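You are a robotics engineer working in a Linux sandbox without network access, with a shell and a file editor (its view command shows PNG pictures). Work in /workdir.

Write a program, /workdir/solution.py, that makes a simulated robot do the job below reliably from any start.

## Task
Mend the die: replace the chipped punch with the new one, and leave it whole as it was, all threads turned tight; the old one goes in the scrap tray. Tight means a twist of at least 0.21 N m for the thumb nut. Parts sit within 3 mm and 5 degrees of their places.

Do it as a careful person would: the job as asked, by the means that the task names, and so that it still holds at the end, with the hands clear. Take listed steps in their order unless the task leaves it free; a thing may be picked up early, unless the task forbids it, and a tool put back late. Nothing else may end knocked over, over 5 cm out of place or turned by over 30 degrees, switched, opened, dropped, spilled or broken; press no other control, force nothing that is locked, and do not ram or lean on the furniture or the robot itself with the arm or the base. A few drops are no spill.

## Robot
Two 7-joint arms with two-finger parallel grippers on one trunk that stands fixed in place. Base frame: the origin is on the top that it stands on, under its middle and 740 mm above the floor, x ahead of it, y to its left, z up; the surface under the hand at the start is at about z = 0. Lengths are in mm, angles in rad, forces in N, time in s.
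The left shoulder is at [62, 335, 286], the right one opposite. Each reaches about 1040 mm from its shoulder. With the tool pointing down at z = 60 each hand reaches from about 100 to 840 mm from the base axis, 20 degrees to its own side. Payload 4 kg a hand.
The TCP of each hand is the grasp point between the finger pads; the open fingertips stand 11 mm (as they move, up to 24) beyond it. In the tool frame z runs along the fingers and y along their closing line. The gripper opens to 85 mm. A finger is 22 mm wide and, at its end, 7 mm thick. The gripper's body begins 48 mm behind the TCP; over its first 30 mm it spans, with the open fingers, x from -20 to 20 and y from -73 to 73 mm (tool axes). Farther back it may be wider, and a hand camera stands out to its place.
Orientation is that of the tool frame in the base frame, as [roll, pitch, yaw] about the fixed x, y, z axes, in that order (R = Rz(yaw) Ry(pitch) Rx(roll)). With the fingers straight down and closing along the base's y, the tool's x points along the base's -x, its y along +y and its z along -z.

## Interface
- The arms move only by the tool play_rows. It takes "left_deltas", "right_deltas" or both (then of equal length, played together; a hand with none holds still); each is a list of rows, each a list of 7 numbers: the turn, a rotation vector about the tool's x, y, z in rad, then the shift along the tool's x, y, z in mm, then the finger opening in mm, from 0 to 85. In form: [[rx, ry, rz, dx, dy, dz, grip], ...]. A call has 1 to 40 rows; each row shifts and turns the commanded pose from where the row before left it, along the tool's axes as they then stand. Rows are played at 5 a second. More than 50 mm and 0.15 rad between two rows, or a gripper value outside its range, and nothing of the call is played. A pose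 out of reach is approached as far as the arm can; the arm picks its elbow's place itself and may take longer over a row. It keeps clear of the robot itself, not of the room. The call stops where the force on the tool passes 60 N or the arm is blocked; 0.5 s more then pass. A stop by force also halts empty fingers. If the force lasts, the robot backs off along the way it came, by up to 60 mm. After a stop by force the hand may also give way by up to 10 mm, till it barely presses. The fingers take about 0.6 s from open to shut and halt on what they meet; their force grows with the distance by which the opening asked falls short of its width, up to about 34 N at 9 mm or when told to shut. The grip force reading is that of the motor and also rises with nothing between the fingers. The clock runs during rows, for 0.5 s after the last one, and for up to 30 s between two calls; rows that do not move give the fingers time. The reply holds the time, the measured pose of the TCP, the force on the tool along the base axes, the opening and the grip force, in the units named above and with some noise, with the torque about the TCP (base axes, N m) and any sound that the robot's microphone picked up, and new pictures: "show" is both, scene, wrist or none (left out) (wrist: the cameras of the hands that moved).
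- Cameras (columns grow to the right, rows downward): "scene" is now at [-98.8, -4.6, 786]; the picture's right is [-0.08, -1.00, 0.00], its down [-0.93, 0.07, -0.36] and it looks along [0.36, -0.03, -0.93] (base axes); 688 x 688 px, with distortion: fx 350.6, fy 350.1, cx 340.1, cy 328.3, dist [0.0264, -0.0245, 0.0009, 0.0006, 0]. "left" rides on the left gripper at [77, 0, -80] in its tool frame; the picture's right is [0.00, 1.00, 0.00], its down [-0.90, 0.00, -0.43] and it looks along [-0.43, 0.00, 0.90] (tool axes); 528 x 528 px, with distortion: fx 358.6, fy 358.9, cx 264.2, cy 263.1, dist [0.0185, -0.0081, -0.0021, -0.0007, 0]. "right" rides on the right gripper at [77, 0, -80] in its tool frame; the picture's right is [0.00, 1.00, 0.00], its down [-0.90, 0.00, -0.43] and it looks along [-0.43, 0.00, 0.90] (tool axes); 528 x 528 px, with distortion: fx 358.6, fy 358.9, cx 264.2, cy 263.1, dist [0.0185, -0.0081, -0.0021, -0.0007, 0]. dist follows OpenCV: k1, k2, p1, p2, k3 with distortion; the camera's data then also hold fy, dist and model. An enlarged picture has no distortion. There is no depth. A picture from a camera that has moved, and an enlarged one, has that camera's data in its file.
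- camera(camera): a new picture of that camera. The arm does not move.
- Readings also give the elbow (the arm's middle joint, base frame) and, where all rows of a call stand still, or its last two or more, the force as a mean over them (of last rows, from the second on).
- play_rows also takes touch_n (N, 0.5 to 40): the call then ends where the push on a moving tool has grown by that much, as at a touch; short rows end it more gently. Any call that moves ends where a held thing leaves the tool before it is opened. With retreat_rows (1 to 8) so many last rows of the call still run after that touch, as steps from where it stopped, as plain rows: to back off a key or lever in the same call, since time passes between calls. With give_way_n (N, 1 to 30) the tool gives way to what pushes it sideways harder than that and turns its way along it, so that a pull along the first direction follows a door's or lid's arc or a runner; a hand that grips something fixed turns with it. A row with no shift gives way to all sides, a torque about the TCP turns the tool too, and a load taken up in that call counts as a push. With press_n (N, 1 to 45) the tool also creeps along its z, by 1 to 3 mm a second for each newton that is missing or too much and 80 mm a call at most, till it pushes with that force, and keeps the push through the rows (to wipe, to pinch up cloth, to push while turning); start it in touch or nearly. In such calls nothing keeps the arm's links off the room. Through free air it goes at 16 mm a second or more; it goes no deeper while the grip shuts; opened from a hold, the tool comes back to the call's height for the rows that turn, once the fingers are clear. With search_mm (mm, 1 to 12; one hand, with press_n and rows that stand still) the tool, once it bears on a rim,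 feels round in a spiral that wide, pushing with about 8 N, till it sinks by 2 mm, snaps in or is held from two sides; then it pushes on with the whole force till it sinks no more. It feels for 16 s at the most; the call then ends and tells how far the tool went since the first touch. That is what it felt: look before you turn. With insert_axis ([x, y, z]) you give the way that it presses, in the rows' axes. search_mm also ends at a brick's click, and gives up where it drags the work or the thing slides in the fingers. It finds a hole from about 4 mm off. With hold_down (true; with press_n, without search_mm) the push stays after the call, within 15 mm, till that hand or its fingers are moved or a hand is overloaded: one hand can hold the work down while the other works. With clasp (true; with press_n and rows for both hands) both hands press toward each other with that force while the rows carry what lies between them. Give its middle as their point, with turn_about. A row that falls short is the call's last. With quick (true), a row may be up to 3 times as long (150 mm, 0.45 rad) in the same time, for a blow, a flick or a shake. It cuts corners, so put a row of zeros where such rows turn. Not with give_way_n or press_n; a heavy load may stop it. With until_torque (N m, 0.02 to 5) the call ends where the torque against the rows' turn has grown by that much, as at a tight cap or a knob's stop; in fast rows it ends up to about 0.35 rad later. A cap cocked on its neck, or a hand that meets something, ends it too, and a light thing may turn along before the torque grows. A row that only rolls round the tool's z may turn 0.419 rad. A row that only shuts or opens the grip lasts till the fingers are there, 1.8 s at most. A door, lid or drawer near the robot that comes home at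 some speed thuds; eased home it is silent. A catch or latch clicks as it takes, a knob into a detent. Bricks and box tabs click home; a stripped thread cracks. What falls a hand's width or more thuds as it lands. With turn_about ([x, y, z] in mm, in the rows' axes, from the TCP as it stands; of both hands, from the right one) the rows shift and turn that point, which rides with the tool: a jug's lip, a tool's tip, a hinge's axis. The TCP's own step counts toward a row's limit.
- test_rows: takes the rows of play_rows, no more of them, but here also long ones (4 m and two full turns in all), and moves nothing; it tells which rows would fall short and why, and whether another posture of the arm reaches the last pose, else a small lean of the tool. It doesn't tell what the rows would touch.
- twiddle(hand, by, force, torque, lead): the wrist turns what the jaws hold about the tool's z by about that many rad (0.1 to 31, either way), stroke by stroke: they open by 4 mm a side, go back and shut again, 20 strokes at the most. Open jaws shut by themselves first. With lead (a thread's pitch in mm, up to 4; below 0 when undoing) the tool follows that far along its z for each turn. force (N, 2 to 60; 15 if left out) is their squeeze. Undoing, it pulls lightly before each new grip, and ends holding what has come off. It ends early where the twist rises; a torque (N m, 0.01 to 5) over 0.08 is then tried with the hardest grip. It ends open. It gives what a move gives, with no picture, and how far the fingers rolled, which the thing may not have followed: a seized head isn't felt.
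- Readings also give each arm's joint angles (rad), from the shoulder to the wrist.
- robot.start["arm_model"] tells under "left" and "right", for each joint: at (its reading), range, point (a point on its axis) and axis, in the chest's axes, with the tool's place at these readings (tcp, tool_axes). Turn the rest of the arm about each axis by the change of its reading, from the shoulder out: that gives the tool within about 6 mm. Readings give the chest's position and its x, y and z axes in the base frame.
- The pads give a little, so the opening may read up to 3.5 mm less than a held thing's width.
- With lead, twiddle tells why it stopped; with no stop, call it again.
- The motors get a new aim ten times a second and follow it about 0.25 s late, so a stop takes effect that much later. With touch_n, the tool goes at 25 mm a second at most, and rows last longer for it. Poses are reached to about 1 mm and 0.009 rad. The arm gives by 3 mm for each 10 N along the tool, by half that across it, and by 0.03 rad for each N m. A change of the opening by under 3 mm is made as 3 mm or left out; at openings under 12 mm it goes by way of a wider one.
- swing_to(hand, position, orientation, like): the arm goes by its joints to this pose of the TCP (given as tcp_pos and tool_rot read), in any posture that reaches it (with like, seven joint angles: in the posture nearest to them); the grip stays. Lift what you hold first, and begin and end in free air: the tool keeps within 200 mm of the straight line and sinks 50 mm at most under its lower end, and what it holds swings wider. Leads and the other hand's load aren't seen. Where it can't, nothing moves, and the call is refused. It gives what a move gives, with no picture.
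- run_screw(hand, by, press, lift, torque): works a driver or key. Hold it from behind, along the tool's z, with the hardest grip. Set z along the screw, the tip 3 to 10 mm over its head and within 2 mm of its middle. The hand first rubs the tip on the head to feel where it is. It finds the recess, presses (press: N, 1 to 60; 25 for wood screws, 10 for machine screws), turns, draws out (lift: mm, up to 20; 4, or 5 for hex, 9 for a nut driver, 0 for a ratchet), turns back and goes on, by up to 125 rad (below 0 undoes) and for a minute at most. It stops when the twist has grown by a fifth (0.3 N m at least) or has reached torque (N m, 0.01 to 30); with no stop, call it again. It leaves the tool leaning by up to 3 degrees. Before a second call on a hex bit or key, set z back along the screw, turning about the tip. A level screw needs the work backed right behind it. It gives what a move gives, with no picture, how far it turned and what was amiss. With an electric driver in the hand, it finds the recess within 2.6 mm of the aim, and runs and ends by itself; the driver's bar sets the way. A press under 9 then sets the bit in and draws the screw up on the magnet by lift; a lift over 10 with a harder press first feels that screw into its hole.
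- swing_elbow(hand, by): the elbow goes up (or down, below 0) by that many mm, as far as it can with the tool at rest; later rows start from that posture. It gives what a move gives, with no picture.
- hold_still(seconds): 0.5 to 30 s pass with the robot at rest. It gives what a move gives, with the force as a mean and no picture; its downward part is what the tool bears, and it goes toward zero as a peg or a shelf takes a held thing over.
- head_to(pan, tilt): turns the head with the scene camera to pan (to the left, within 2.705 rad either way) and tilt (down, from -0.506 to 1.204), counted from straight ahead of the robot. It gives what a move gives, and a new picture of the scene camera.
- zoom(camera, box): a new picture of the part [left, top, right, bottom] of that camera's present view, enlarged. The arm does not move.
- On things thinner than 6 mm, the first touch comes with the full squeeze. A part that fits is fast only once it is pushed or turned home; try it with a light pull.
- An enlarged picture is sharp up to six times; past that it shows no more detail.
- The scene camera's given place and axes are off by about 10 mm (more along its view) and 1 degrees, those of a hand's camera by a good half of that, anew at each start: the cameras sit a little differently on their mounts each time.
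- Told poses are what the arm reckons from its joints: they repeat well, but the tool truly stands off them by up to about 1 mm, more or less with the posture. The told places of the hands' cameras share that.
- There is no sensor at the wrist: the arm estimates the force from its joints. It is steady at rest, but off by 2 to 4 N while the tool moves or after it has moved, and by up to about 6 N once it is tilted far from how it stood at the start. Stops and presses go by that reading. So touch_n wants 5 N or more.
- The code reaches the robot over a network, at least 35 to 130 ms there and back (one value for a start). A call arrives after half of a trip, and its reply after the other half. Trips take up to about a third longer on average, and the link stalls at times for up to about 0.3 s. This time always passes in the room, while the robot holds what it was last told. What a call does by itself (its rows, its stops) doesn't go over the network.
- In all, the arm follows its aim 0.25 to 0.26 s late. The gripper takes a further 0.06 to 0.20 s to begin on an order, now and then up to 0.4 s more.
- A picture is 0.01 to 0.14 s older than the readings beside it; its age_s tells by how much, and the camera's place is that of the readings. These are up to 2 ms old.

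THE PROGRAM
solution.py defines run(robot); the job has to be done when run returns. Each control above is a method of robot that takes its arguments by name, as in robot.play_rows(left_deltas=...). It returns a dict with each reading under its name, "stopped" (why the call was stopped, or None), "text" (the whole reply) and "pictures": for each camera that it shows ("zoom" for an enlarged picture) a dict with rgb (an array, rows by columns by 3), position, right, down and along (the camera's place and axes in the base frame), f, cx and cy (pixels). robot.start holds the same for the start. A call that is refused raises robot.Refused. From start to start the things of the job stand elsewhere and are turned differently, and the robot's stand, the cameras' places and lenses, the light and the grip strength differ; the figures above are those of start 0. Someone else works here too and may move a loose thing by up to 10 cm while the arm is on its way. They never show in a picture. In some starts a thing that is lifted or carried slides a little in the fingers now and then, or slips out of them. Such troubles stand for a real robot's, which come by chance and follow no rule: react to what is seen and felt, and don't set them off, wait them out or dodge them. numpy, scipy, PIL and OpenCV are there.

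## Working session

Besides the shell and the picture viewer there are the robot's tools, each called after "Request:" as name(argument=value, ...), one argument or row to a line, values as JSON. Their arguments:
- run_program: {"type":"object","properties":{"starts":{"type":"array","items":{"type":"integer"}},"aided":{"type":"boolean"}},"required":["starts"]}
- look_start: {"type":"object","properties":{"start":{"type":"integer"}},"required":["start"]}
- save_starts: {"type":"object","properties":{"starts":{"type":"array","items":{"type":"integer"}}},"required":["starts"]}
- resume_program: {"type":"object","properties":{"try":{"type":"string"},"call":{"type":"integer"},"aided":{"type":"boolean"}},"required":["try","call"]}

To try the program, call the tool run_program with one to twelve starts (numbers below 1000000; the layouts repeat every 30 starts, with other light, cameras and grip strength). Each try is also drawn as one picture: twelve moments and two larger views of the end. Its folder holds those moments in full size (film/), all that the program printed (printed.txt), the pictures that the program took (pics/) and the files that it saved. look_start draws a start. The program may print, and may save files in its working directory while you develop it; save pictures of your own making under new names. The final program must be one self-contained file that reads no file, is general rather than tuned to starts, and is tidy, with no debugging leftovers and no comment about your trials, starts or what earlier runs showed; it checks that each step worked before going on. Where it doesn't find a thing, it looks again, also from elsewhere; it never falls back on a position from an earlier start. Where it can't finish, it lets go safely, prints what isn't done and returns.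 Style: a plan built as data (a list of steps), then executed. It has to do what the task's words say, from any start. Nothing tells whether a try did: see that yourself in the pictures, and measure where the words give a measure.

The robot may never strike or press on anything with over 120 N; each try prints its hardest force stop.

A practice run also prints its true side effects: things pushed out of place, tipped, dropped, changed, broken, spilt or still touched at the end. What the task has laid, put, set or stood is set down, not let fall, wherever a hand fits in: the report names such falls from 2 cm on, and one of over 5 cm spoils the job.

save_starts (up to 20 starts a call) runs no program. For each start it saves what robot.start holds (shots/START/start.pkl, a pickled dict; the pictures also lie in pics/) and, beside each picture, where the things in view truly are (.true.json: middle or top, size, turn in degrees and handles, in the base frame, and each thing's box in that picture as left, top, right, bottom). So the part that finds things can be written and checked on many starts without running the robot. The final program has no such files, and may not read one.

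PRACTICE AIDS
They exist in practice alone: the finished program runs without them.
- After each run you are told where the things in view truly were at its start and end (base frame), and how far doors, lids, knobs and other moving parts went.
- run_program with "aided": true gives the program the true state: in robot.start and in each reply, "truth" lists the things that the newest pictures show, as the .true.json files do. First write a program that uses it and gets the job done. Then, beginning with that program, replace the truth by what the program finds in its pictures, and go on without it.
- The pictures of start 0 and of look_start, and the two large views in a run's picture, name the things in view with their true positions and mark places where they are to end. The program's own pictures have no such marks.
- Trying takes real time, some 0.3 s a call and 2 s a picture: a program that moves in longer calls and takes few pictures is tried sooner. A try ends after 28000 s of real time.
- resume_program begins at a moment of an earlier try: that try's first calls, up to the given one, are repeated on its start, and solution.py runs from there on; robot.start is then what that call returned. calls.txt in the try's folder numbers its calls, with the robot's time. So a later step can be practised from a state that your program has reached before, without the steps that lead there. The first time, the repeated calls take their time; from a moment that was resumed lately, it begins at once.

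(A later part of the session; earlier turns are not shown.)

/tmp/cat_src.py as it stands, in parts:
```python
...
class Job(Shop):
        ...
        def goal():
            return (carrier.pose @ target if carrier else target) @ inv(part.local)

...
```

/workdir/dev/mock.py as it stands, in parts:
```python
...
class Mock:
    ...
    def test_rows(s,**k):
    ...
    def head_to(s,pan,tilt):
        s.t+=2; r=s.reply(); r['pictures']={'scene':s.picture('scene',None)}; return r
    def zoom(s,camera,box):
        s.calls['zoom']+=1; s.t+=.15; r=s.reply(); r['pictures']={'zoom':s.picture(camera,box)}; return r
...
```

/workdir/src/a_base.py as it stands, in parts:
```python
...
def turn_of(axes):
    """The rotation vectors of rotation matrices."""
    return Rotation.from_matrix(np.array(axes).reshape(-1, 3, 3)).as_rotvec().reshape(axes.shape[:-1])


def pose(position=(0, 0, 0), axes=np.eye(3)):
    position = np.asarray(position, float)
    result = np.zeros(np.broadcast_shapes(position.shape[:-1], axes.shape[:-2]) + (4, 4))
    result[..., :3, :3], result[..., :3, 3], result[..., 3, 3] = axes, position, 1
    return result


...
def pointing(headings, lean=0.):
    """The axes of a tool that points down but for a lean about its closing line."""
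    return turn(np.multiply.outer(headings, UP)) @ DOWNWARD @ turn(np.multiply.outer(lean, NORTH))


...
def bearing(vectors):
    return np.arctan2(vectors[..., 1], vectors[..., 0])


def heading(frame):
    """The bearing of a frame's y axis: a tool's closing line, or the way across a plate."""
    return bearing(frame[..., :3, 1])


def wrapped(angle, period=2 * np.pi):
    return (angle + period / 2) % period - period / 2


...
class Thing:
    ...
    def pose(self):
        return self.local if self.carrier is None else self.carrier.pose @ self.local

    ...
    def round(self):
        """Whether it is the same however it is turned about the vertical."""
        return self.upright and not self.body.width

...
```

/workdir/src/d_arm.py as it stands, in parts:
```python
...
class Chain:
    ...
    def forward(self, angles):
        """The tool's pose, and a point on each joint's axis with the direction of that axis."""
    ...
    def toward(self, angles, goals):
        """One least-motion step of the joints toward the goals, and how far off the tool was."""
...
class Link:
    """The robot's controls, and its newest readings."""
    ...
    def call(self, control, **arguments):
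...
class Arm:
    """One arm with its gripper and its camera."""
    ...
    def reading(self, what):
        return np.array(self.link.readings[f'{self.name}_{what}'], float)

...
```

```bash
cd /workdir; cp solution.py old/solution_e7.py; cat src/a_base.py src/b_vision.py src/c_bench.py src/d_arm.py > solution.py; cat >> solution.py <<'E'

import time
def run(robot):
    np.set_printoptions(precision=3,suppress=True,linewidth=200)
    link=Link(robot); arm=Arm(link,'right'); arm.elbow_up=np.array([0,.4,0,1.6,0,1.1,0])
    def ik(goal):
        tool,points,axes=arm.chain.forward(arm.elbow_up); q=arm.elbow_up.copy()
        w=goal[:3,3]-310*goal[:3,2]-points[1]; sw=wrapped(bearing(w)-bearing(points[5]-points[1])); q[0]+=sw; q[6]+=(heading(goal)-heading(tool)-sw)*np.sign(axes[6,2])
        for _ in range(15): q,e=arm.chain.toward(q,goal)
        q[6]=wrapped(q[6]); return q
    def hop(goal):
        q=ik(goal); t0=time.time(); t=link.readings['t']
        try: r=link.call('swing_to',hand='right',position=goal[:3,3].round(1).tolist(),orientation=Rotation.from_matrix(goal[:3,:3]).as_euler('xyz').tolist(),like=q.tolist())
        except Mishap as e: print(e); return
        print('like',q,'got',arm.reading('joint angles'),'off',(inv(arm.pose)@goal)[:3,3],turn_of((inv(arm.pose)@goal)[:3,:3]),'dt %.1f real %.1f'%(r['t']-t,time.time()-t0),r['stopped'])
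        return r
    r=hop(pose((60,-660,376),pointing(-np.pi))); print(r and r['text'][-300:])
    hop(pose((250,0,300),pointing(-.5)))
    hop(pose((450,-330,330),pointing(-1.5)))
    hop(pose((250,0,300),pointing(-.5)))
    hop(pose((250,0,300),pointing(2.)))
    hop(pose((250,-60,300),pointing(2.)))
    hop(pose((200,-200,250),pointing(2.,.5)))
    hop(pose((200,-200,250),pointing(-1.,-.5)))
    t0=time.time(); r=robot.zoom(camera='right',box=[0,0,528,528]); print(time.time()-t0,list(r),{k:v for k,v in r['pictures']['zoom'].items() if k!='rgb'},r['pictures']['zoom']['rgb'].shape)
    t0=time.time(); r=robot.head_to(pan=0,tilt=1.2); print(time.time()-t0,{k:v for k,v in r['pictures']['scene'].items() if k!='rgb'})
    t0=time.time(); r=robot.zoom(camera='scene',box=[0,0,688,688]); print(time.time()-t0,{k:v for k,v in r['pictures']['zoom'].items() if k!='rgb'})
    t0=time.time(); r=robot.test_rows(right_deltas=[[0,0,0,0,0,60,85]]); print(time.time()-t0,list(r),r['text'])
E
```

```text
(no output)
```

Request:
run_program(
  starts=[0],
)

```text
start 0: the program ran to its end; ended at 45 s after 12 calls; force stops 0; side effects: none; picture: runs/011_start0/film.png
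truly, at the start (base frame, mm): die base middle [202.0, 14.0, 57.0], turned -140.0 degrees; punch plate middle [202.0, 14.0, 65.0], turned -140.0 degrees; punch middle [230.0, -116.0, 22.0], turned 126.0 degrees; backing plate middle [202.0, 14.0, 79.0], turned -140.0 degrees; shank plate middle [202.0, 14.0, 106.0], turned -140.0 degrees; thumb nut middle [242.0, 47.0, 105.0], turned -140.0 degrees; thumb nut middle [162.0, -19.0, 105.0], turned -140.0 degrees; scrap tray top [123.0, -172.0, 4.0], turned -17.0 degrees; leaflet middle [510.0, -52.0, 133.0], turned -104.0 degrees
truly, at the end (base frame, mm): die base middle [202.0, 14.0, 57.0], turned -140.0 degrees; punch plate middle [202.0, 14.0, 65.0], turned -140.0 degrees; punch middle [230.0, -116.0, 22.0], turned 126.0 degrees; backing plate middle [202.0, 14.0, 79.0], turned -140.0 degrees; shank plate middle [202.0, 14.0, 106.0], turned -140.0 degrees; thumb nut middle [242.0, 47.0, 105.0], turned -140.0 degrees; thumb nut middle [162.0, -19.0, 105.0], turned -140.0 degrees; scrap tray top [123.0, -172.0, 4.0], turned -17.0 degrees; leaflet middle [510.0, -52.0, 133.0], turned -104.0 degrees; scrap tray middle [123.0, -172.0, 13.0], turned -17.0 degrees
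s: [-1.449, 0.035, 0.138, 1.602, -0.009, 1.504, 0.019]
right_elbow: [57.0, -346.2, 706.0]
chest position: [-0.1, 0.0, 285.9]
chest axes: [[1.0, 0.0, 0.0], [0.0, 1.0, 0.0], [0.0, 0.0, 1.0]]
head pan, tilt: [-0.075, 1.201]
like [ 1.04   0.19  -0.005  1.669  0.001  1.282  0.025] got [ 0.993  0.195 -0.063  1.663  0.014  1.288  0.01 ] off [ 0.215 -0.232 -0.001] [-0.001  0.005 -0.003] dt 7.3 real 4.3 None
like [-0.005  0.195 -0.002  1.565  0.     1.381  0.074] got [ 0.035  0.195  0.051  1.566 -0.012  1.384  0.086] off [ 0.013 -0.2   -0.1  ] [-0.002  0.002 -0.003] dt 3.4 real 2.7 None
like [ 1.04   0.19  -0.005  1.669  0.001  1.282  0.025] got [ 1.007  0.192 -0.045  1.667  0.009  1.286  0.017] off [0.368 0.256 0.299] [-0.002  0.002  0.   ] dt 3.4 real 1.9 None
like [ 1.041  0.19  -0.005  1.669  0.001  1.282  2.525] got [ 0.991  0.192 -0.066  1.669  0.014  1.279  2.51 ] off [ 0.041 -0.091 -0.4  ] [-0.     0.002 -0.002] dt 8.0 real 4.8 None
like [ 0.946  0.074 -0.008  1.807  0.001  1.26   2.617] got [ 0.909  0.072 -0.045  1.812  0.002  1.255  2.613] off [-0.035  0.316 -0.399] [ 0.004  0.003 -0.002] dt 1.2 real 1.1 None
like [ 0.574  0.183 -0.036  1.99  -0.081  1.462  2.989] got [ 0.56   0.185 -0.049  1.99  -0.08   1.463  2.991] off [-0.179 -0.034 -0.327] [ 0.001 -0.003  0.003] dt 1.9 real 1.1 None
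like [ 0.647  0.189 -0.024  1.982 -0.044  1.468 -0.085] got [ 0.646  0.19  -0.023  1.979 -0.045  1.471 -0.084] off [-0.271 -0.016  0.719] [-0.002  0.001 -0.002] dt 9.6 real 4.9 None
1.439976692199707 ['stopped', 'text', '1.01 times; it has an f, cx and cy of its own', 'pictures'] {'position': array([ 289.5, -143.7,  283.6]), 'right': array([ 0.538, -0.843, -0.001]), 'down': array([-0.492, -0.315,  0.812]), 'along': array([-0.684, -0.436, -0.584]), 'f': 361.1, 'cx': 263.6, 'cy': 261.8, 'age_s': 0.028} (528, 528, 3)
1.4864747524261475 {'position': array([-98.6,  -0.1, 786. ]), 'right': array([-0.003, -1.   ,  0.   ]), 'down': array([-0.932,  0.002, -0.362]), 'along': array([ 0.362, -0.001, -0.932]), 'f': 350.6, 'cx': 340.1, 'cy': 328.3, 'fy': 350.1, 'dist': array([ 0.026, -0.025,  0.001,  0.001,  0.   ]), 'model': 'radial', 'age_s': 0.051}
0.7981648445129395 {'position': array([-98.6,  -0.1, 786. ]), 'right': array([-0.003, -1.   ,  0.   ]), 'down': array([-0.932,  0.002, -0.362]), 'along': array([ 0.362, -0.001, -0.932]), 'f': 326.5, 'cx': 340.1, 'cy': 325.5, 'age_s': 0.034}
0.11885261535644531 ['stopped', 'text', 'every row is in reach', 'pictures'] every row is in reach
```

```bash
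cd /workdir; wc -l src/*.py dev/*.py; cat src/a_base.py
```

```text
   309 src/a_base.py
   261 src/b_vision.py
   154 src/c_bench.py
   304 src/d_arm.py
   219 src/e_shop.py
   364 src/f_job.py
    40 dev/kin.py
   243 dev/mock.py
     7 dev/mont.py
    25 dev/rect.py
    23 dev/t5.py
    33 dev/vlib.py
    44 dev/xlib.py
  2026 total
"""Mend a die: swap its chipped punch for the new one and put it together again.

The things of the job are modelled as stacks of simple solids.  The same models are matched to
the pictures, tell what hides what, and are the obstacles round which the arms' paths are planned.
Lengths are in mm, angles in rad, and poses are 4 x 4 matrices in the base frame.
"""
import itertools
from collections import Counter
from dataclasses import dataclass

import cv2
import numpy as np
from numpy.linalg import inv, norm
from scipy.spatial.transform import Rotation


class Mishap(Exception):
    """Something did not go as planned; the step may be tried again."""


class NoWay(Mishap):
    """An arm cannot get where it should; it has not moved."""


# --------------------------------------------------------------------------------------- poses

EAST, NORTH, UP = np.eye(3)
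DOWNWARD = np.column_stack([NORTH, EAST, -UP])      # a tool that points down, at heading 0
HEADINGS = np.arange(24) * np.pi / 12


def turn(vector):
    """The rotation matrices of rotation vectors."""
    vector = np.array(vector, float)
    return Rotation.from_rotvec(vector.reshape(-1, 3)).as_matrix().reshape(vector.shape + (3,))


def turn_of(axes):
    """The rotation vectors of rotation matrices."""
    return Rotation.from_matrix(np.array(axes).reshape(-1, 3, 3)).as_rotvec().reshape(axes.shape[:-1])


def pose(position=(0, 0, 0), axes=np.eye(3)):
    position = np.asarray(position, float)
    result = np.zeros(np.broadcast_shapes(position.shape[:-1], axes.shape[:-2]) + (4, 4))
    result[..., :3, :3], result[..., :3, 3], result[..., 3, 3] = axes, position, 1
    return result


def spun(angle, axis=UP):
    return pose(axes=turn(np.multiply.outer(angle, axis)))


def pointing(headings, lean=0.):
    """The axes of a tool that points down but for a lean about its closing line."""
    return turn(np.multiply.outer(headings, UP)) @ DOWNWARD @ turn(np.multiply.outer(lean, NORTH))


def raised(frame, height):
    return pose(np.multiply.outer(height, UP)) @ frame


def placed(frame, points):
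    """Points given in a frame, as seen from outside it."""
    return points @ np.swapaxes(frame[..., :3, :3], -1, -2) + frame[..., None, :3, 3]


def nudge(frame, change):
    """The motion that shifts and turns by the six numbers of change, in the axes of frame."""
    return frame @ pose(change[..., :3], turn(change[..., 3:])) @ inv(frame)


def unit(vectors):
    return vectors / np.maximum(norm(vectors, axis=-1, keepdims=True), 1e-9)


def bearing(vectors):
    return np.arctan2(vectors[..., 1], vectors[..., 0])


def heading(frame):
    """The bearing of a frame's y axis: a tool's closing line, or the way across a plate."""
    return bearing(frame[..., :3, 1])


def wrapped(angle, period=2 * np.pi):
    return (angle + period / 2) % period - period / 2


def grid(*axes):
    return np.stack(np.meshgrid(*axes, indexing='ij'), -1).reshape(-1, len(axes))


def ranked(options, costs):
    """The options whose cost is finite, the cheapest first."""
    return options[np.argsort(costs, kind='stable')[:np.isfinite(costs).sum()]]


# -------------------------------------------------------------------------------------- things

@dataclass(frozen=True)
class Solid:
    """An upright box, or a cylinder where it has no width, in the frame of its thing."""
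    length: float
    width: float
    bottom: float
    top: float
    colour: str = ''        # of its top face; a solid without one is not looked for
    x: float = 0
    y: float = 0
    bevel: float = 0        # by this much the top face is smaller all round
    holes: tuple = ()       # (x, diameter) of each hole in the top face
    flanks: bool = False    # the outline of a cylinder's side is looked for as well

    @property
    def thick(self):
        """Whether it is more than an outline."""
        return self.top - self.bottom > 1

    def distance(self, points):
        x, y = np.abs(points[..., 0] - self.x), np.abs(points[..., 1] - self.y)
        z = np.maximum(self.bottom - points[..., 2], points[..., 2] - self.top)
        if self.width:
            beyond = np.stack([x - self.length / 2, y - self.width / 2, z])
        else:
            beyond = np.stack([np.hypot(x, y) - self.length / 2, z])
        return norm(np.maximum(beyond, 0), axis=0) + np.minimum(beyond.max(0), 0)

    def crosses(self, points, eye):
        """Whether the solid stands between each point and the eye."""
        start = points - [self.x, self.y, (self.top + self.bottom) / 2]
        way = eye - points + 1e-9
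        half = np.array([self.length, self.width or self.length, self.top - self.bottom]) / 2
        ends = np.stack([(-half - start) / way, (half - start) / way])
        enter, leave = np.maximum(ends.min(0).max(-1), 0), np.minimum(ends.max(0).min(-1), 1)
        if self.width:
            return enter < leave
        nearest = -(start * way)[:, :2].sum(-1) / (way * way)[:, :2].sum(-1)
        passing = start + np.clip(nearest, enter, leave)[:, None] * way
        return (enter < leave) & (norm(passing[:, :2], axis=-1) < half[0])

    def contours(self, eye):
        """Its edges, each as points, their tangents, a point on the inner side and a colour."""
        centre = np.array([self.x, self.y, self.top])
        a, b = self.length / 2 - self.bevel, self.width / 2 - self.bevel
        if self.width:
            for along, across, reach, offset in ((EAST, NORTH, a, b), (NORTH, EAST, b, a)) if eye[2] > self.top else ():
                steps = np.linspace(5 - reach, reach - 5, int(np.clip(reach / 2.5, 4, 32)))[:, None]
                for side in (-offset, offset):
                    yield centre + steps * along + side * across, along, centre, self.colour
        else:
            radial = circle(a)
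            yield centre + a * radial, np.cross(UP, radial), centre - UP, self.colour
        for x, diameter in self.holes:
            radial, middle = circle(diameter / 2), centre + x * EAST
            yield middle + diameter / 2 * radial, np.cross(UP, radial), middle + diameter * radial, self.colour
        if self.flanks:
            axis = centre - np.arange(2, self.top - self.bottom - 1, 1.5)[:, None] * UP
            side = unit(np.cross(UP, eye - centre)) * self.length / 2
            for sign in (-1, 1):
                yield axis + sign * side, UP, axis, 'other'
            radial, foot = circle(self.length / 2), centre + (self.bottom - self.top) * UP
            yield foot + self.length / 2 * radial, np.cross(UP, radial), foot + 3 * UP, 'other'


def circle(radius):
    angles = np.linspace(0, 2 * np.pi, int(np.clip(4 * radius, 20, 48)), endpoint=False)
    return np.column_stack([np.cos(angles), np.sin(angles), 0 * angles])


def rod(diameter, bottom, top, colour='', **details):
    return Solid(diameter, 0, bottom, top, colour, **details)


POST_X, PITCH, THREAD = 52, 1.25, 7.5       # the posts' places; their thread's pitch and length
NUT_HOME = 98                               # the height of a nut's foot when it is screwed down
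POST_HOLES = ((-POST_X, 14.5), (POST_X, 14.5))
DIE = (Solid(160, 96, 0, 20, 'dark', bevel=.4), Solid(126, 40, 20, 60),
       Solid(136, 44, 60, 70, 'steel', holes=((0, 11.2),)),
       *(rod(14, 70, 84, 'steel', x=x, bevel=.9) for x in (-22, 22)),
       *(rod(13, 70, 93, x=x) for x in (-POST_X, POST_X)),
       *(rod(8, 93, 115, 'steel', x=x, bevel=.9) for x in (-POST_X, POST_X)))
BACKING_PLATE = (Solid(136, 44, 0, 18, 'blue', holes=POST_HOLES),)
SHANK_PLATE = (Solid(136, 44, 0, 10, 'dark', holes=POST_HOLES), rod(18, 10, 36.7, 'steel', bevel=.4))
NUT = (rod(30, 0, 15, 'gold', bevel=.8, holes=((0, 8.7),)),)
NEW_PUNCH = (rod(14, 30, 44, 'gold', bevel=.9, flanks=True), rod(9, 6, 30, flanks=True), rod(5, 0, 6, flanks=True))
OLD_PUNCH = (rod(14, 30, 44, 'red', flanks=True), rod(9, 6, 30, flanks=True), rod(5, 0, 6))
TRAY_FLOOR = 4
TRAY = (Solid(130, 100, 25.9, 26, 'red'), Solid(130, 100, 0, TRAY_FLOOR),
        *(Solid(130, 5, 0, 26, y=y) for y in (-47.5, 47.5)), *(Solid(5, 100, 0, 26, x=x) for x in (-62.5, 62.5)))
RACK = (Solid(70, 34, 0, 44, 'white', holes=((-18.5, 10), (18.5, 10))), Solid(104, 16, 0, 3))
LEAFLET = (Solid(420, 297, -4, 0, 'other'), Solid(420, 230, -50, 0, y=-33))
MAST = (rod(94, 0, 46), rod(50, 46, 88), Solid(177, 46, 86, 118, x=-6.5), rod(72, 86, 118, x=-68))
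POLE, POLE_FOOT = (rod(38, 0, 720),), pose((5, 0, 102), turn(-.248 * NORTH))
COLUMN = (rod(96, 0, 230), rod(136, 230, 345))

UPRIGHT = np.eye(4)
LEAFLET_STANDING = pose((0, 0, 132.5), turn(1.1 * EAST))
PUNCH_LYING = pose((0, 0, 2.5), turn(1.44 * NORTH))
NUT_ON_RIM = pose((0, 0, 14.7), turn(np.pi / 2 * NORTH))


class Thing:
    """Solids with a pose.  A thing may ride on a carrier: the die, the tray or an arm."""

    def __init__(self, name, solids, where=None, postures=(UPRIGHT,), doubt=0):
        self.name, self.solids, self.body = name, solids, solids[0]
        self.postures = postures        # the ways in which it can rest on a level top
        self.doubt = doubt              # how far it may be from where it is thought to be
        self.carrier, self.found = None, where is not None
        self.local = where if self.found else postures[0]
        self.extent = max(norm([abs(s.x) + s.length / 2, abs(s.y) + (s.width or s.length) / 2,
                                max(s.top, -s.bottom)]) for s in solids)

    @property
    def known(self):
        return self.found and (self.carrier is None or self.carrier.known)

    @property
    def pose(self):
        return self.local if self.carrier is None else self.carrier.pose @ self.local

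    @pose.setter
    def pose(self, where):
        self.local = where if self.carrier is None else inv(self.carrier.pose) @ where

    @property
    def centre(self):
        """The middle of its first solid, by which it is gripped."""
        return placed(self.pose, np.array([[0, 0, (self.body.top + self.body.bottom) / 2]]))[0]

    @property
    def upright(self):
        return self.pose[2, 2] > .7

    @property
    def breadth(self):
        return self.body.width or self.body.length

    @property
    def round(self):
        """Whether it is the same however it is turned about the vertical."""
        return self.upright and not self.body.width

    def hand_over(self, carrier):
        where, self.carrier = self.pose, carrier
        self.pose = where

    def lose(self):
        self.hand_over(None)
        self.found = False

    def distance(self, points, within=100):
        local = placed(inv(self.pose), points)
        near = (local ** 2).sum(-1) < (self.extent + within) ** 2
        result, local = np.full(near.shape, float(within)), local[near]
        result[near] = np.min([solid.distance(local) for solid in self.solids if solid.thick], axis=0)
        return result

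    def hides(self, points, eye):
        back = inv(self.pose)
        points, eye = placed(back, points), placed(back, eye[None])[0]
        return np.any([solid.crosses(points, eye) for solid in self.solids if solid.thick], axis=0)


class Part(Thing):
    """A thing that the hands move.

    Its seat is where it comes to rest when it is put on the die, in the die's frame, and its entry
    is how far above that it is still clear of the die.
    """

    def __init__(self, name, solids, seat, entry, postures=(UPRIGHT,)):
        super().__init__(name, solids, postures=postures)
        self.seat, self.entry = pose(seat), entry
        self.opening = self.breadth + 13

    def grasps(self, lean, headings=HEADINGS):
        """The poses of a tool that grips it with this lean, with the fingertips just above its foot."""
        if self.body.width:
            headings = heading(self.pose) + np.array([0, np.pi])
        elif not self.upright:
            headings = bearing(self.pose[:3, 2]) + np.array([-np.pi / 2, np.pi / 2])
        height = self.body.top - self.body.bottom if self.upright else 14
        depth, sine = height / 2 - (2.1 if self.body.width else 1.6), np.sin(lean)
        depth = min(depth, (depth - (11 - 10 * abs(sine)) * abs(sine)) / np.cos(lean))
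        return pose(self.centre, pointing(headings, lean)) @ pose((10 * sine, 0, depth - fingertip(self.breadth)))

    def grasp_like(self, tool, lean=0.):
        """Its grasp with this lean whose heading is nearest to that of the tool."""
        grasps = self.grasps(lean, heading(tool)[None])
        return grasps[np.argmin(np.abs(wrapped(heading(grasps) - heading(tool))))]

    def turnings(self, where):
        """The poses that are as good as this one."""
        return where @ spun(HEADINGS[::2]) if where[2, 2] > .7 and not self.body.width else where[None]

    def balls(self):
        """Balls in its own frame that roughly fill it."""
        if self.body.width:
            return np.array([(x, y, 9, 11) for x in np.linspace(-60, 60, 7) for y in (-13, 13)])
        if self.body.flanks:
            return np.array([(0, 0, z, 6) for z in (6, 17, 28, 38)])
        return np.column_stack([8 * circle(0)[::4] + 7.5 * UP, np.full(5, 7.5)])


def fingertip(gap):
    """How far the fingertips stand beyond the TCP at this opening."""
    return np.interp(gap, [0, 14, 30, 44, 60, 85], [24.3, 24.4, 23.8, 22.2, 19.3, 11])
```

```bash
cd /workdir; cat src/b_vision.py src/c_bench.py
```

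```text
# -------------------------------------------------------------------------------------- vision

ROOM = (-400, 800), (-800, 800)         # the ranges of x and y in which things are looked for
COLOURS = ('mat', 'other', 'gold', 'red', 'blue', 'dark', 'steel', 'white')


def colour_bits(rgb):
    """For each pixel, one bit for each of COLOURS that it may pass for."""
    hue, sat, val = cv2.split(cv2.cvtColor(rgb / 255, cv2.COLOR_RGB2HSV))
    green = (hue > 125) & (hue < 185) & (sat > .35) & (val > .08)
    bluish = (hue > 185) & (hue < 290)
    tests = dict(mat=green, other=~green,
                 gold=(hue > 25) & (hue < 65) & (sat > .34) & (val > .15),
                 red=((hue > 335) | (hue < 18)) & (sat > .45) & (val > .12),
                 blue=(hue > 190) & (hue < 235) & (sat > .68) & (val > .12),
                 dark=((sat < .35) | bluish | (val < .08)) & (val < .62),
                 steel=sat < .35, white=(sat < .34) & (val > .45))
    return sum(tests[name].astype(np.uint8) << bit for bit, name in enumerate(COLOURS))


def camera_pose(picture):
    axes = np.column_stack([picture['right'], picture['down'], picture['along']])
    return pose(picture['position'], turn(turn_of(axes)))


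class Camera:
    """One of the robot's cameras, with what is known of the error in its told place."""

    def __init__(self, name, picture, doubt, arm=None):
        self.name, self.doubt, self.arm = name, doubt, arm
        self.focus, self.middle = picture['f'], np.array([picture['cx'], picture['cy']])
        self.size = len(picture['rgb'])
        self.mount = inv(arm.pose) @ camera_pose(picture) if arm else camera_pose(picture)
        self.correction, self.calibrated = np.eye(4), False

    @property
    def pose(self):
        return (self.arm.pose @ self.mount if self.arm else self.mount) @ self.correction

    def box(self, point, radius):
        """The part of the picture that shows a ball round this point."""
        x, y, depth = placed(inv(self.pose), point[None])[0]
        half = np.clip(radius * self.focus / max(depth, 1), self.size / 12, self.size / 2)
        middle = np.clip(self.middle + self.focus * np.array([x, y]) / max(depth, 1), half, self.size - half)
        corner = (middle - half).astype(int)
        return [*corner.tolist(), *(corner + int(2 * half)).tolist()]

    def adopt(self, view, doubt):
        """Take over the error that was found in the place of this view."""
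        self.correction, self.doubt, self.calibrated = inv(view.told) @ view.pose, doubt, True
        view.doubt = doubt


class View:
    """An undistorted picture, the place of its camera, and which of its pixels the robot leaves clear."""

    def __init__(self, picture, camera, balls):
        self.told, self.doubt = camera_pose(picture), camera.doubt
        self.pose = self.told @ camera.correction
        self.focus, self.middle = picture['f'], np.array([picture['cx'], picture['cy']])
        self.rgb = cv2.GaussianBlur(picture['rgb'].astype(np.float32), (0, 0), .8)
        self.bits = colour_bits(self.rgb)
        self.clear = self.clear_of(balls)

    def clear_of(self, balls):
        height, width = self.bits.shape
        pixels = grid(np.arange(1.5, height, 4), np.arange(1.5, width, 4))[:, ::-1]
        rays = unit(np.column_stack([(pixels - self.middle) / self.focus, np.ones(len(pixels))]))
        centres = placed(inv(self.pose), balls[:, :3])
        tangents = (centres ** 2).sum(-1) - balls[:, 3] ** 2
        ahead = (tangents > 400) & (centres[:, 2] > 0)
        missed = (rays @ centres[ahead].T < np.sqrt(tangents[ahead])).all(-1)
        clear = cv2.resize(missed.reshape(len(np.arange(1.5, height, 4)), -1).astype(np.uint8), (width, height)) > 0
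        clear[:2] = clear[-2:] = clear[:, :2] = clear[:, -2:] = False
        return clear

    @property
    def eye(self):
        return self.pose[:3, 3]

    def project(self, points):
        local = placed(inv(self.pose), points)
        return local[..., :2] * (self.focus / np.maximum(local[..., 2:], 1)) + self.middle

    def pixel_size(self, point):
        return max((point - self.eye) @ self.pose[:3, 2], 20) / self.focus

    def lookup(self, points):
        """The pixels that show these points, as an index, and whether those are in clear view."""
        pixels = np.clip(self.project(points) + .5, 0, np.array(self.bits.shape[::-1]) - 1).astype(int)
        index = pixels[..., 1], pixels[..., 0]
        return index, self.clear[index]

    def shows(self, points, colour):
        index, clear = self.lookup(points)
        return clear & (self.bits[index] >> COLOURS.index(colour) & 1 > 0)

    def sees(self, points, things=()):
        """Whether each point is in the picture with neither the robot nor a thing before it."""
        seen = self.lookup(points)[1]
        for thing in things:
            if seen.any():
                seen[seen] = ~thing.hides(points[seen], self.eye)
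        return seen


@dataclass
class Marks:
    """Points on the edges of things, with normals that point outward, square to the line of sight."""
    points: np.ndarray
    normals: np.ndarray
    colours: np.ndarray

    @classmethod
    def of(cls, things, eye):
        found = [(np.zeros((0, 3)), np.zeros((0, 3)), np.zeros(0, int))]
        for thing in things:
            local_eye = placed(inv(thing.pose), eye[None])[0]
            for solid in thing.solids:
                for points, tangents, inner, colour in solid.contours(local_eye) if solid.colour or solid.flanks else ():
                    normals = unit(np.cross(tangents, points - local_eye))
                    normals *= np.sign((normals * (points - inner)).sum(-1, keepdims=True))
                    if colour:
                        found.append((placed(thing.pose, points), normals @ thing.pose[:3, :3].T,
                                      np.full(len(points), COLOURS.index(colour))))
        return cls(*map(np.concatenate, zip(*found)))

    def __getitem__(self, chosen):
        return Marks(self.points[chosen], self.normals[chosen], self.colours[chosen])

    def __len__(self):
        return len(self.points)

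    def seen_in(self, view, things):
        return self[view.sees(self.points + .5 * self.normals + 1.5 * unit(view.eye - self.points), things)]

    def contrast(self, view, motions, reach):
        """For each motion of the marks, how well they lie on edges with their colour inside."""
        scores = []
        for some in np.array_split(motions, 1 + len(motions) * len(self) // 100000):
            inner, seen = view.lookup(placed(some, self.points - reach * self.normals))
            outer, seen_too = view.lookup(placed(some, self.points + reach * self.normals))
            colour = (view.bits[inner] >> self.colours & 1) * (1 - (view.bits[outer] >> self.colours & 1))
            step = np.minimum(np.abs(view.rgb[inner] - view.rgb[outer]).sum(-1) / 60, 1)
            scores.append(((colour + step) * (seen & seen_too)).mean(-1))
        return np.concatenate(scores)

    def offsets(self, view, reach):
        """How far along its normal the picture has an edge near each mark, and how clear that is."""
        pixel = view.pixel_size(self.points.mean(0))
        reach, spacing = max(reach, 2 * pixel), max(reach / 16, pixel / 2)
        steps = np.arange(-round(reach / spacing) - 2, round(reach / spacing) + 3) * spacing
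        pixels = view.project(self.points[:, None] + steps[:, None] * self.normals[:, None])
        profile = cv2.remap(view.rgb, pixels.astype(np.float32), None, cv2.INTER_LINEAR, None, cv2.BORDER_REPLICATE)
        slope, steps = norm(profile[:, 2:] - profile[:, :-2], axis=-1) * pixel / spacing, steps[1:-1]
        before, middle, after = slope[:, :-2], slope[:, 1:-1], slope[:, 2:]
        merit = np.sqrt(middle) * (middle >= before) * (middle > after) * np.exp(-(steps[1:-1] / reach) ** 2)
        best = np.arange(len(self)), merit.argmax(-1)
        shift = (after - before)[best] / np.maximum(2 * (2 * middle - before - after)[best], 1e-6)
        clearness = np.clip((middle[best] - 3) / 12, 0, 1) * (merit[best] > 0)
        return steps[1:-1][best[1]] + np.clip(shift, -.5, .5) * spacing, clearness


def leverage(marks, frame):
    """How far each mark moves along its normal for each of the six ways in which frame may move."""
    normals = marks.normals @ frame[:3, :3]
    return np.hstack([normals, np.cross(placed(inv(frame), marks.points), normals)])


def search(view, things, others, frame, spans):
    """Move things[0], with the rest riding on it, to its best match within spans in the axes of frame."""
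    marks = Marks.of(things, view.eye).seen_in(view, things + others)
    if len(marks) < 12:
        return
    marks = marks[::1 + len(marks) // 160]
    arm = norm(marks.points - frame[:3, 3], axis=-1).mean()
    step = max(1.2, view.pixel_size(frame[:3, 3]), max(spans[:3]) / 9)
    counts = np.ceil(np.multiply(spans, [1, 1, 1, arm, arm, arm]) / step).astype(int)
    changes = grid(*(np.linspace(-span, span, 2 * count + 1) for span, count in zip(spans, counts)))
    motions = nudge(frame, changes)
    remoteness = norm(changes / np.maximum(spans, 1e-9), axis=-1)
    things[0].pose = motions[np.argmax(marks.contrast(view, motions, step) - .03 * remoteness)] @ things[0].pose


def settle(views, things, others, frame, leeway, camera_leeway=np.zeros(6), reaches=(3, 2, 1.2, .8, .8)):
    """Fit the pose of things[0], and with camera_leeway that of the views, to the edges in the views."""
    leeway = np.maximum(np.r_[leeway, camera_leeway], 1e-6)
    total = np.zeros(12)
    for reach in reaches:
        rows, misses, weights, scales = [], [], [], []
        for view in views:
            marks = Marks.of(things, view.eye).seen_in(view, things + others)
            if len(marks):
                miss, clearness = marks.offsets(view, reach)
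                rows.append(np.hstack([leverage(marks, frame), -leverage(marks, view.pose)]))
                misses.append(miss)
                weights.append(clearness)
                scales.append(np.full(len(marks), max(reach / 3, view.pixel_size(frame[:3, 3]) / 2)))
        if not rows:
            break
        rows, misses, weights, scales = map(np.concatenate, (rows, misses, weights, scales))
        change = np.zeros(12)
        for _ in range(6):
            trust = weights / (scales ** 2 + (misses - rows @ change) ** 2) / 8
            change = np.linalg.solve((rows.T * trust) @ rows + np.diag(leeway ** -2.),
                                     (rows.T * trust) @ misses - total / leeway ** 2)
        total += change
        motion, step = nudge(frame, change[:6]), nudge(np.eye(4), change[6:])
        things[0].pose, frame = motion @ things[0].pose, motion @ frame
        for view in views:
            view.pose = view.pose @ step


def agreement(view, things, others):
    """How well the view bears out the things where they are thought to be, from 0 to 1."""
    marks = Marks.of(things, view.eye).seen_in(view, things + others)
    if len(marks) < 16:
        return 0
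    slack = max(.6, view.doubt / 8, view.pixel_size(marks.points.mean(0)))
    miss, clearness = marks.offsets(view, 2.5 * slack)
    inner, _ = view.lookup(marks.points - 1.5 * slack * marks.normals)
    return np.mean((np.abs(miss) < slack) & (clearness > .2) & (view.bits[inner] >> marks.colours & 1 > 0))


def exposure(view, thing, others):
    """The share of a thing's main outline that the view has a free sight of."""
    outline = Marks.of([Thing(thing.name, thing.solids[:1], thing.pose)], view.eye)
    outline = outline[outline.colours == COLOURS.index(thing.body.colour)]
    return len(outline.seen_in(view, [thing] + others)) / max(len(outline), 1)


def sightings(view, things, others, posture, top, count=6):
    """The likeliest poses of things[0] in this posture, anywhere on the bench's top."""
    thing, above = things[0], 2000 * UP
    thing.pose = posture
    marks = Marks.of(things, above)
    marks = marks[~np.any([each.hides(marks.points + .5 * marks.normals + 1.5 * UP, above) for each in things], 0)]
    marks = marks[::1 + len(marks) // 100]
    middle = thing.centre + thing.upright * (thing.body.top - thing.body.bottom) / 2 * UP
    step = np.clip(thing.breadth / 12, 2, 14)
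    cells = grid(*(np.arange(low, high, step) for low, high in ROOM), middle[2:])
    cells = cells[~view.shows(cells, 'mat')]
    if thing.breadth < 40:
        cells = cells[view.sees(cells, others)]
    ring = cells[:, None] + .33 * thing.breadth * circle(0)[::2]
    cells = cells[view.shows(ring, thing.body.colour).mean(-1) > .35]
    reach = norm(marks.points[:, :2] - middle[:2], axis=-1).max()
    period = 1e-9 if thing.round else np.pi if thing.upright else 2 * np.pi
    motions = (pose(cells)[:, None] @ spun(np.arange(0, period, 1.5 * step / reach)) @ pose(-middle)).reshape(-1, 4, 4)
    foot = marks.points[marks.points[:, 2] < marks.points[:, 2].min() + 15]
    motions = motions[(top.distance(placed(motions, foot[::1 + len(foot) // 6])) < -15).mean(-1) > .6]
    if not len(motions):
        return []
    motions = motions[np.argsort(-marks[::5].contrast(view, motions, step))[:4000]]
    scores, places, found = marks.contrast(view, motions, step), placed(motions, middle[None])[:, 0], []
    while len(found) < count and scores.max() > .25:
        found.append(motions[scores.argmax()] @ posture)
        scores[norm(places - places[scores.argmax()], axis=-1) < min(thing.breadth / 2, 60)] = 0
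    return found


# --------------------------------------------------------------------------------------- bench

CELL = 5
FLOOR_PLAN = grid(*(np.arange(low, high, CELL) for low, high in ROOM), [0.]).reshape(
    (ROOM[0][1] - ROOM[0][0]) // CELL, -1, 3)
MATCH = .45         # the least agreement at which a thing counts as seen


class Bench:
    """What is known of the bench and of the things on it."""

    def __init__(self, columns):
        self.die, self.tray, self.rack = Thing('die', DIE), Thing('scrap tray', TRAY), Thing('rack', RACK)
        self.leaflet = Thing('leaflet', LEAFLET, postures=(LEAFLET_STANDING,))
        self.nuts = [Part(name, NUT, (x, 0, NUT_HOME + THREAD), 14, (UPRIGHT, NUT_ON_RIM))
                     for name, x in (('first nut', -POST_X), ('second nut', POST_X))]
        self.plates = [Part('shank plate', SHANK_PLATE, (0, 0, 88), 33),
                       Part('backing plate', BACKING_PLATE, (0, 0, 70), 51)]
        self.old_punch, self.new_punch = (Part(name, solids, (0, 0, 40), 36, (UPRIGHT, PUNCH_LYING))
                                          for name, solids in (('chipped punch', OLD_PUNCH), ('new punch', NEW_PUNCH)))
        for part in self.nuts + self.plates + [self.old_punch]:
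            part.carrier, part.local, part.found = self.die, raised(part.seat, -THREAD * (part in self.nuts)), True
        self.things = [self.die, self.leaflet, self.tray, self.rack,
                       *self.nuts, *self.plates, self.old_punch, self.new_punch]
        self.fixtures = [Thing('mast', MAST, np.eye(4), doubt=3), Thing('pole', POLE, POLE_FOOT, doubt=5),
                         *(Thing('column', COLUMN, pose(foot), doubt=3) for foot in columns)]
        self.top, self.walls = None, []
        self.free = np.zeros(FLOOR_PLAN.shape[:2], bool)

    def __getitem__(self, name):
        return next(thing for thing in self.things if thing.name == name)

    def besides(self, *things):
        """Every known thing but these."""
        return [thing for thing in self.things + self.fixtures if thing.known and thing not in things]

    def group(self, thing):
        """A thing and the parts by which it is also recognised."""
        return [thing] + [part for part in self.nuts + self.plates if part.carrier is thing]

    def trace(self, view):
        """Find the outline of the mat on which the robot stands, and any wall along its long sides."""
        colours, green = view.rgb[view.lookup(FLOOR_PLAN)[0]] + 1, view.shows(FLOOR_PLAN, 'mat')
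        near = green & (np.abs(norm(FLOOR_PLAN, axis=-1) - 100) < 25) & (FLOOR_PLAN[..., 0] > 0)
        if not near.any():
            raise Mishap('the mat is not to be seen')
        usual = np.median(colours[near], axis=0)
        alike = green & (norm(unit(colours) - unit(usual), axis=-1) < .16) & (colours[..., 1] > .5 * usual[1])
        _, labels = cv2.connectedComponents(cv2.morphologyEx(alike.astype(np.uint8), cv2.MORPH_OPEN, np.ones((3, 3))))
        mat = np.isin(labels, labels[near]) & (labels > 0)
        middle, sides, angle = cv2.minAreaRect(FLOOR_PLAN[mat][:, :2].astype(np.float32))
        frame = pose((*middle, 0)) @ spun(np.radians(angle + 90 * (sides[0] < sides[1])))
        self.top, self.walls = Thing('mat', (Solid(max(sides), min(sides), -400, 400),), frame), []
        for angle in (-np.pi / 2, np.pi / 2):
            edge = frame @ spun(angle) @ pose((min(sides) / 2 + 25, 0, 0))
            points = placed(edge, grid([0], np.linspace(-.5, .5, 30) * max(sides), [20, 60, 120, 180, 240]))
            points = points[view.sees(points, self.fixtures)]
            faced = (edge[:3, 3] - view.eye) @ edge[:3, 0] > 60
            if faced and view.shows(points, 'steel').sum() > max(10, .8 * len(points)):
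                self.walls.append(Thing('wall', (Solid(600, 3000, -500, 2000, x=300),), edge, doubt=15))
        self.free[:] = False

    def note_free(self, view):
        """Enter in the floor plan where the view shows bare mat and where it shows something else."""
        cells = FLOOR_PLAN.reshape(-1, 3)
        seen = view.sees(cells, self.besides()) & (self.top.distance(cells) < 0)
        self.free.flat[seen] = view.shows(cells[seen], 'mat')

    def match(self, thing, view, span):
        """Fit a thing to the view near where it is thought to be, and tell how well it agrees."""
        group = self.group(thing)
        twist = 0 if thing.round else min(.3, span / thing.extent)
        search(view, group, self.besides(*group), pose(thing.centre), [span, span, 0, 0, 0, twist])
        settle([view], [thing], self.besides(thing) + group[1:], pose(thing.centre), [3, 3, 0, 0, 0, twist])
        return agreement(view, group, self.besides(*group))

    def confirm(self, thing, view):
        """Whether the view shows the thing about where it is thought to be; if so, update its pose."""
        before = thing.local
        if self.match(thing, view, 6 + max(view.doubt, thing.doubt)) < MATCH:
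            thing.local = before
            return False
        thing.doubt = view.doubt
        return True

    def solitude(self, thing, view):
        """The share of bare mat in what the view shows of the bench close round a thing."""
        cells = FLOOR_PLAN[np.abs(thing.distance(FLOOR_PLAN) - 18) < 8]
        cells = cells[view.sees(cells, self.besides(thing) + [thing])]
        return view.shows(cells, 'mat').mean() if len(cells) > 10 else 1

    def candidates(self, thing, view):
        """The poses in which the view may show the thing, each as (score, pose)."""
        before, found = thing.pose, []
        group = self.group(thing)
        others = self.besides(*group)
        guesses = [guess for posture in thing.postures for guess in sightings(view, group, others, posture, self.top)]
        if isinstance(thing, Part) and self.die.known:
            guesses.append(self.die.pose @ thing.seat)
        for guess in guesses:
            thing.pose = guess
            score = self.match(thing, view, 6 + thing.breadth / 20)
            score *= min(1, .4 + exposure(view, thing, others)) * min(1, .3 + self.solitude(thing, view))
            flipped = thing.upright and abs(wrapped(heading(thing.pose) - heading(before))) > np.pi / 2
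            if score > MATCH:
                found.append((score, thing.pose @ spun(np.pi * flipped)))
        thing.pose = before
        return found

    def enter(self, thing, where, doubt):
        """Note that the thing has been seen there, and what it rests on."""
        thing.carrier, thing.local, thing.doubt, thing.found = None, where, doubt, True
        if isinstance(thing, Part):
            if self.die.known and thing.upright and norm((self.die.pose @ thing.seat - where)[:3, 3]) < 4:
                thing.hand_over(self.die)
            elif self.tray.known and (np.abs(placed(inv(self.tray.pose), thing.centre[None])[0, :2]) < (60, 45)).all():
                thing.hand_over(self.tray)

    def spot(self, thing, view):
        """Whether the view shows the thing anywhere; if so, update its pose."""
        found = self.candidates(thing, view)
        if found:
            self.enter(thing, max(found, key=lambda each: each[0])[1], view.doubt)
        return bool(found)

    def refresh(self, view):
        """Update whatever stands on the bench by itself and lies well within the view."""
        for thing in self.things:
            if thing.known and thing.carrier is None and thing is not self.leaflet:
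                if exposure(view, thing, self.besides(*self.group(thing))) > .6 and not self.confirm(thing, view):
                    self.spot(thing, view)
        self.note_free(view)

    def room(self, part, poses):
        """For each pose, the width of the bare strip of mat that would be left round the part."""
        spans = CELL * cv2.distanceTransform(cv2.medianBlur(self.free.astype(np.uint8), 3), cv2.DIST_L2, 5)
        ends = np.linspace(-1, 1, 5) * (part.body.length / 2 - 14) if part.body.width else np.zeros(1)
        points = placed(poses, np.outer(ends, EAST) + 10 * UP)
        cells = np.clip(np.rint((points - FLOOR_PLAN[0, 0])[..., :2] / CELL).astype(int), 0, np.array(spans.shape) - 1)
        others = [thing.distance(points) - thing.doubt for thing in self.besides(part)
                  if isinstance(thing.carrier, (Thing, type(None)))]
        return np.min([spans[cells[..., 0], cells[..., 1]], *others], axis=0).min(-1) - part.breadth / 2

    def spots(self, part, spacing=4):
        """Upright poses on bare mat where the part may be set down, the handiest first."""
        cells = FLOOR_PLAN[::spacing, ::spacing][self.free[::spacing, ::spacing]]
        poses = (pose(cells)[:, None] @ spun(HEADINGS[::2] + heading(self.top.pose))).reshape(-1, 4, 4)
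        room, places = self.room(part, poses), poses[:, :3, 3]
        cost = norm(places - self.die.centre, axis=-1) + 8 * np.maximum(30 - room, 0)
        if self.new_punch.carrier is None and part is not self.new_punch:
            cost += 4 * np.maximum(90 + part.body.length / 2 - norm(places - self.new_punch.centre, axis=-1), 0)
        return ranked(poses, np.where(room > 12, cost, np.inf))[:3600]
```

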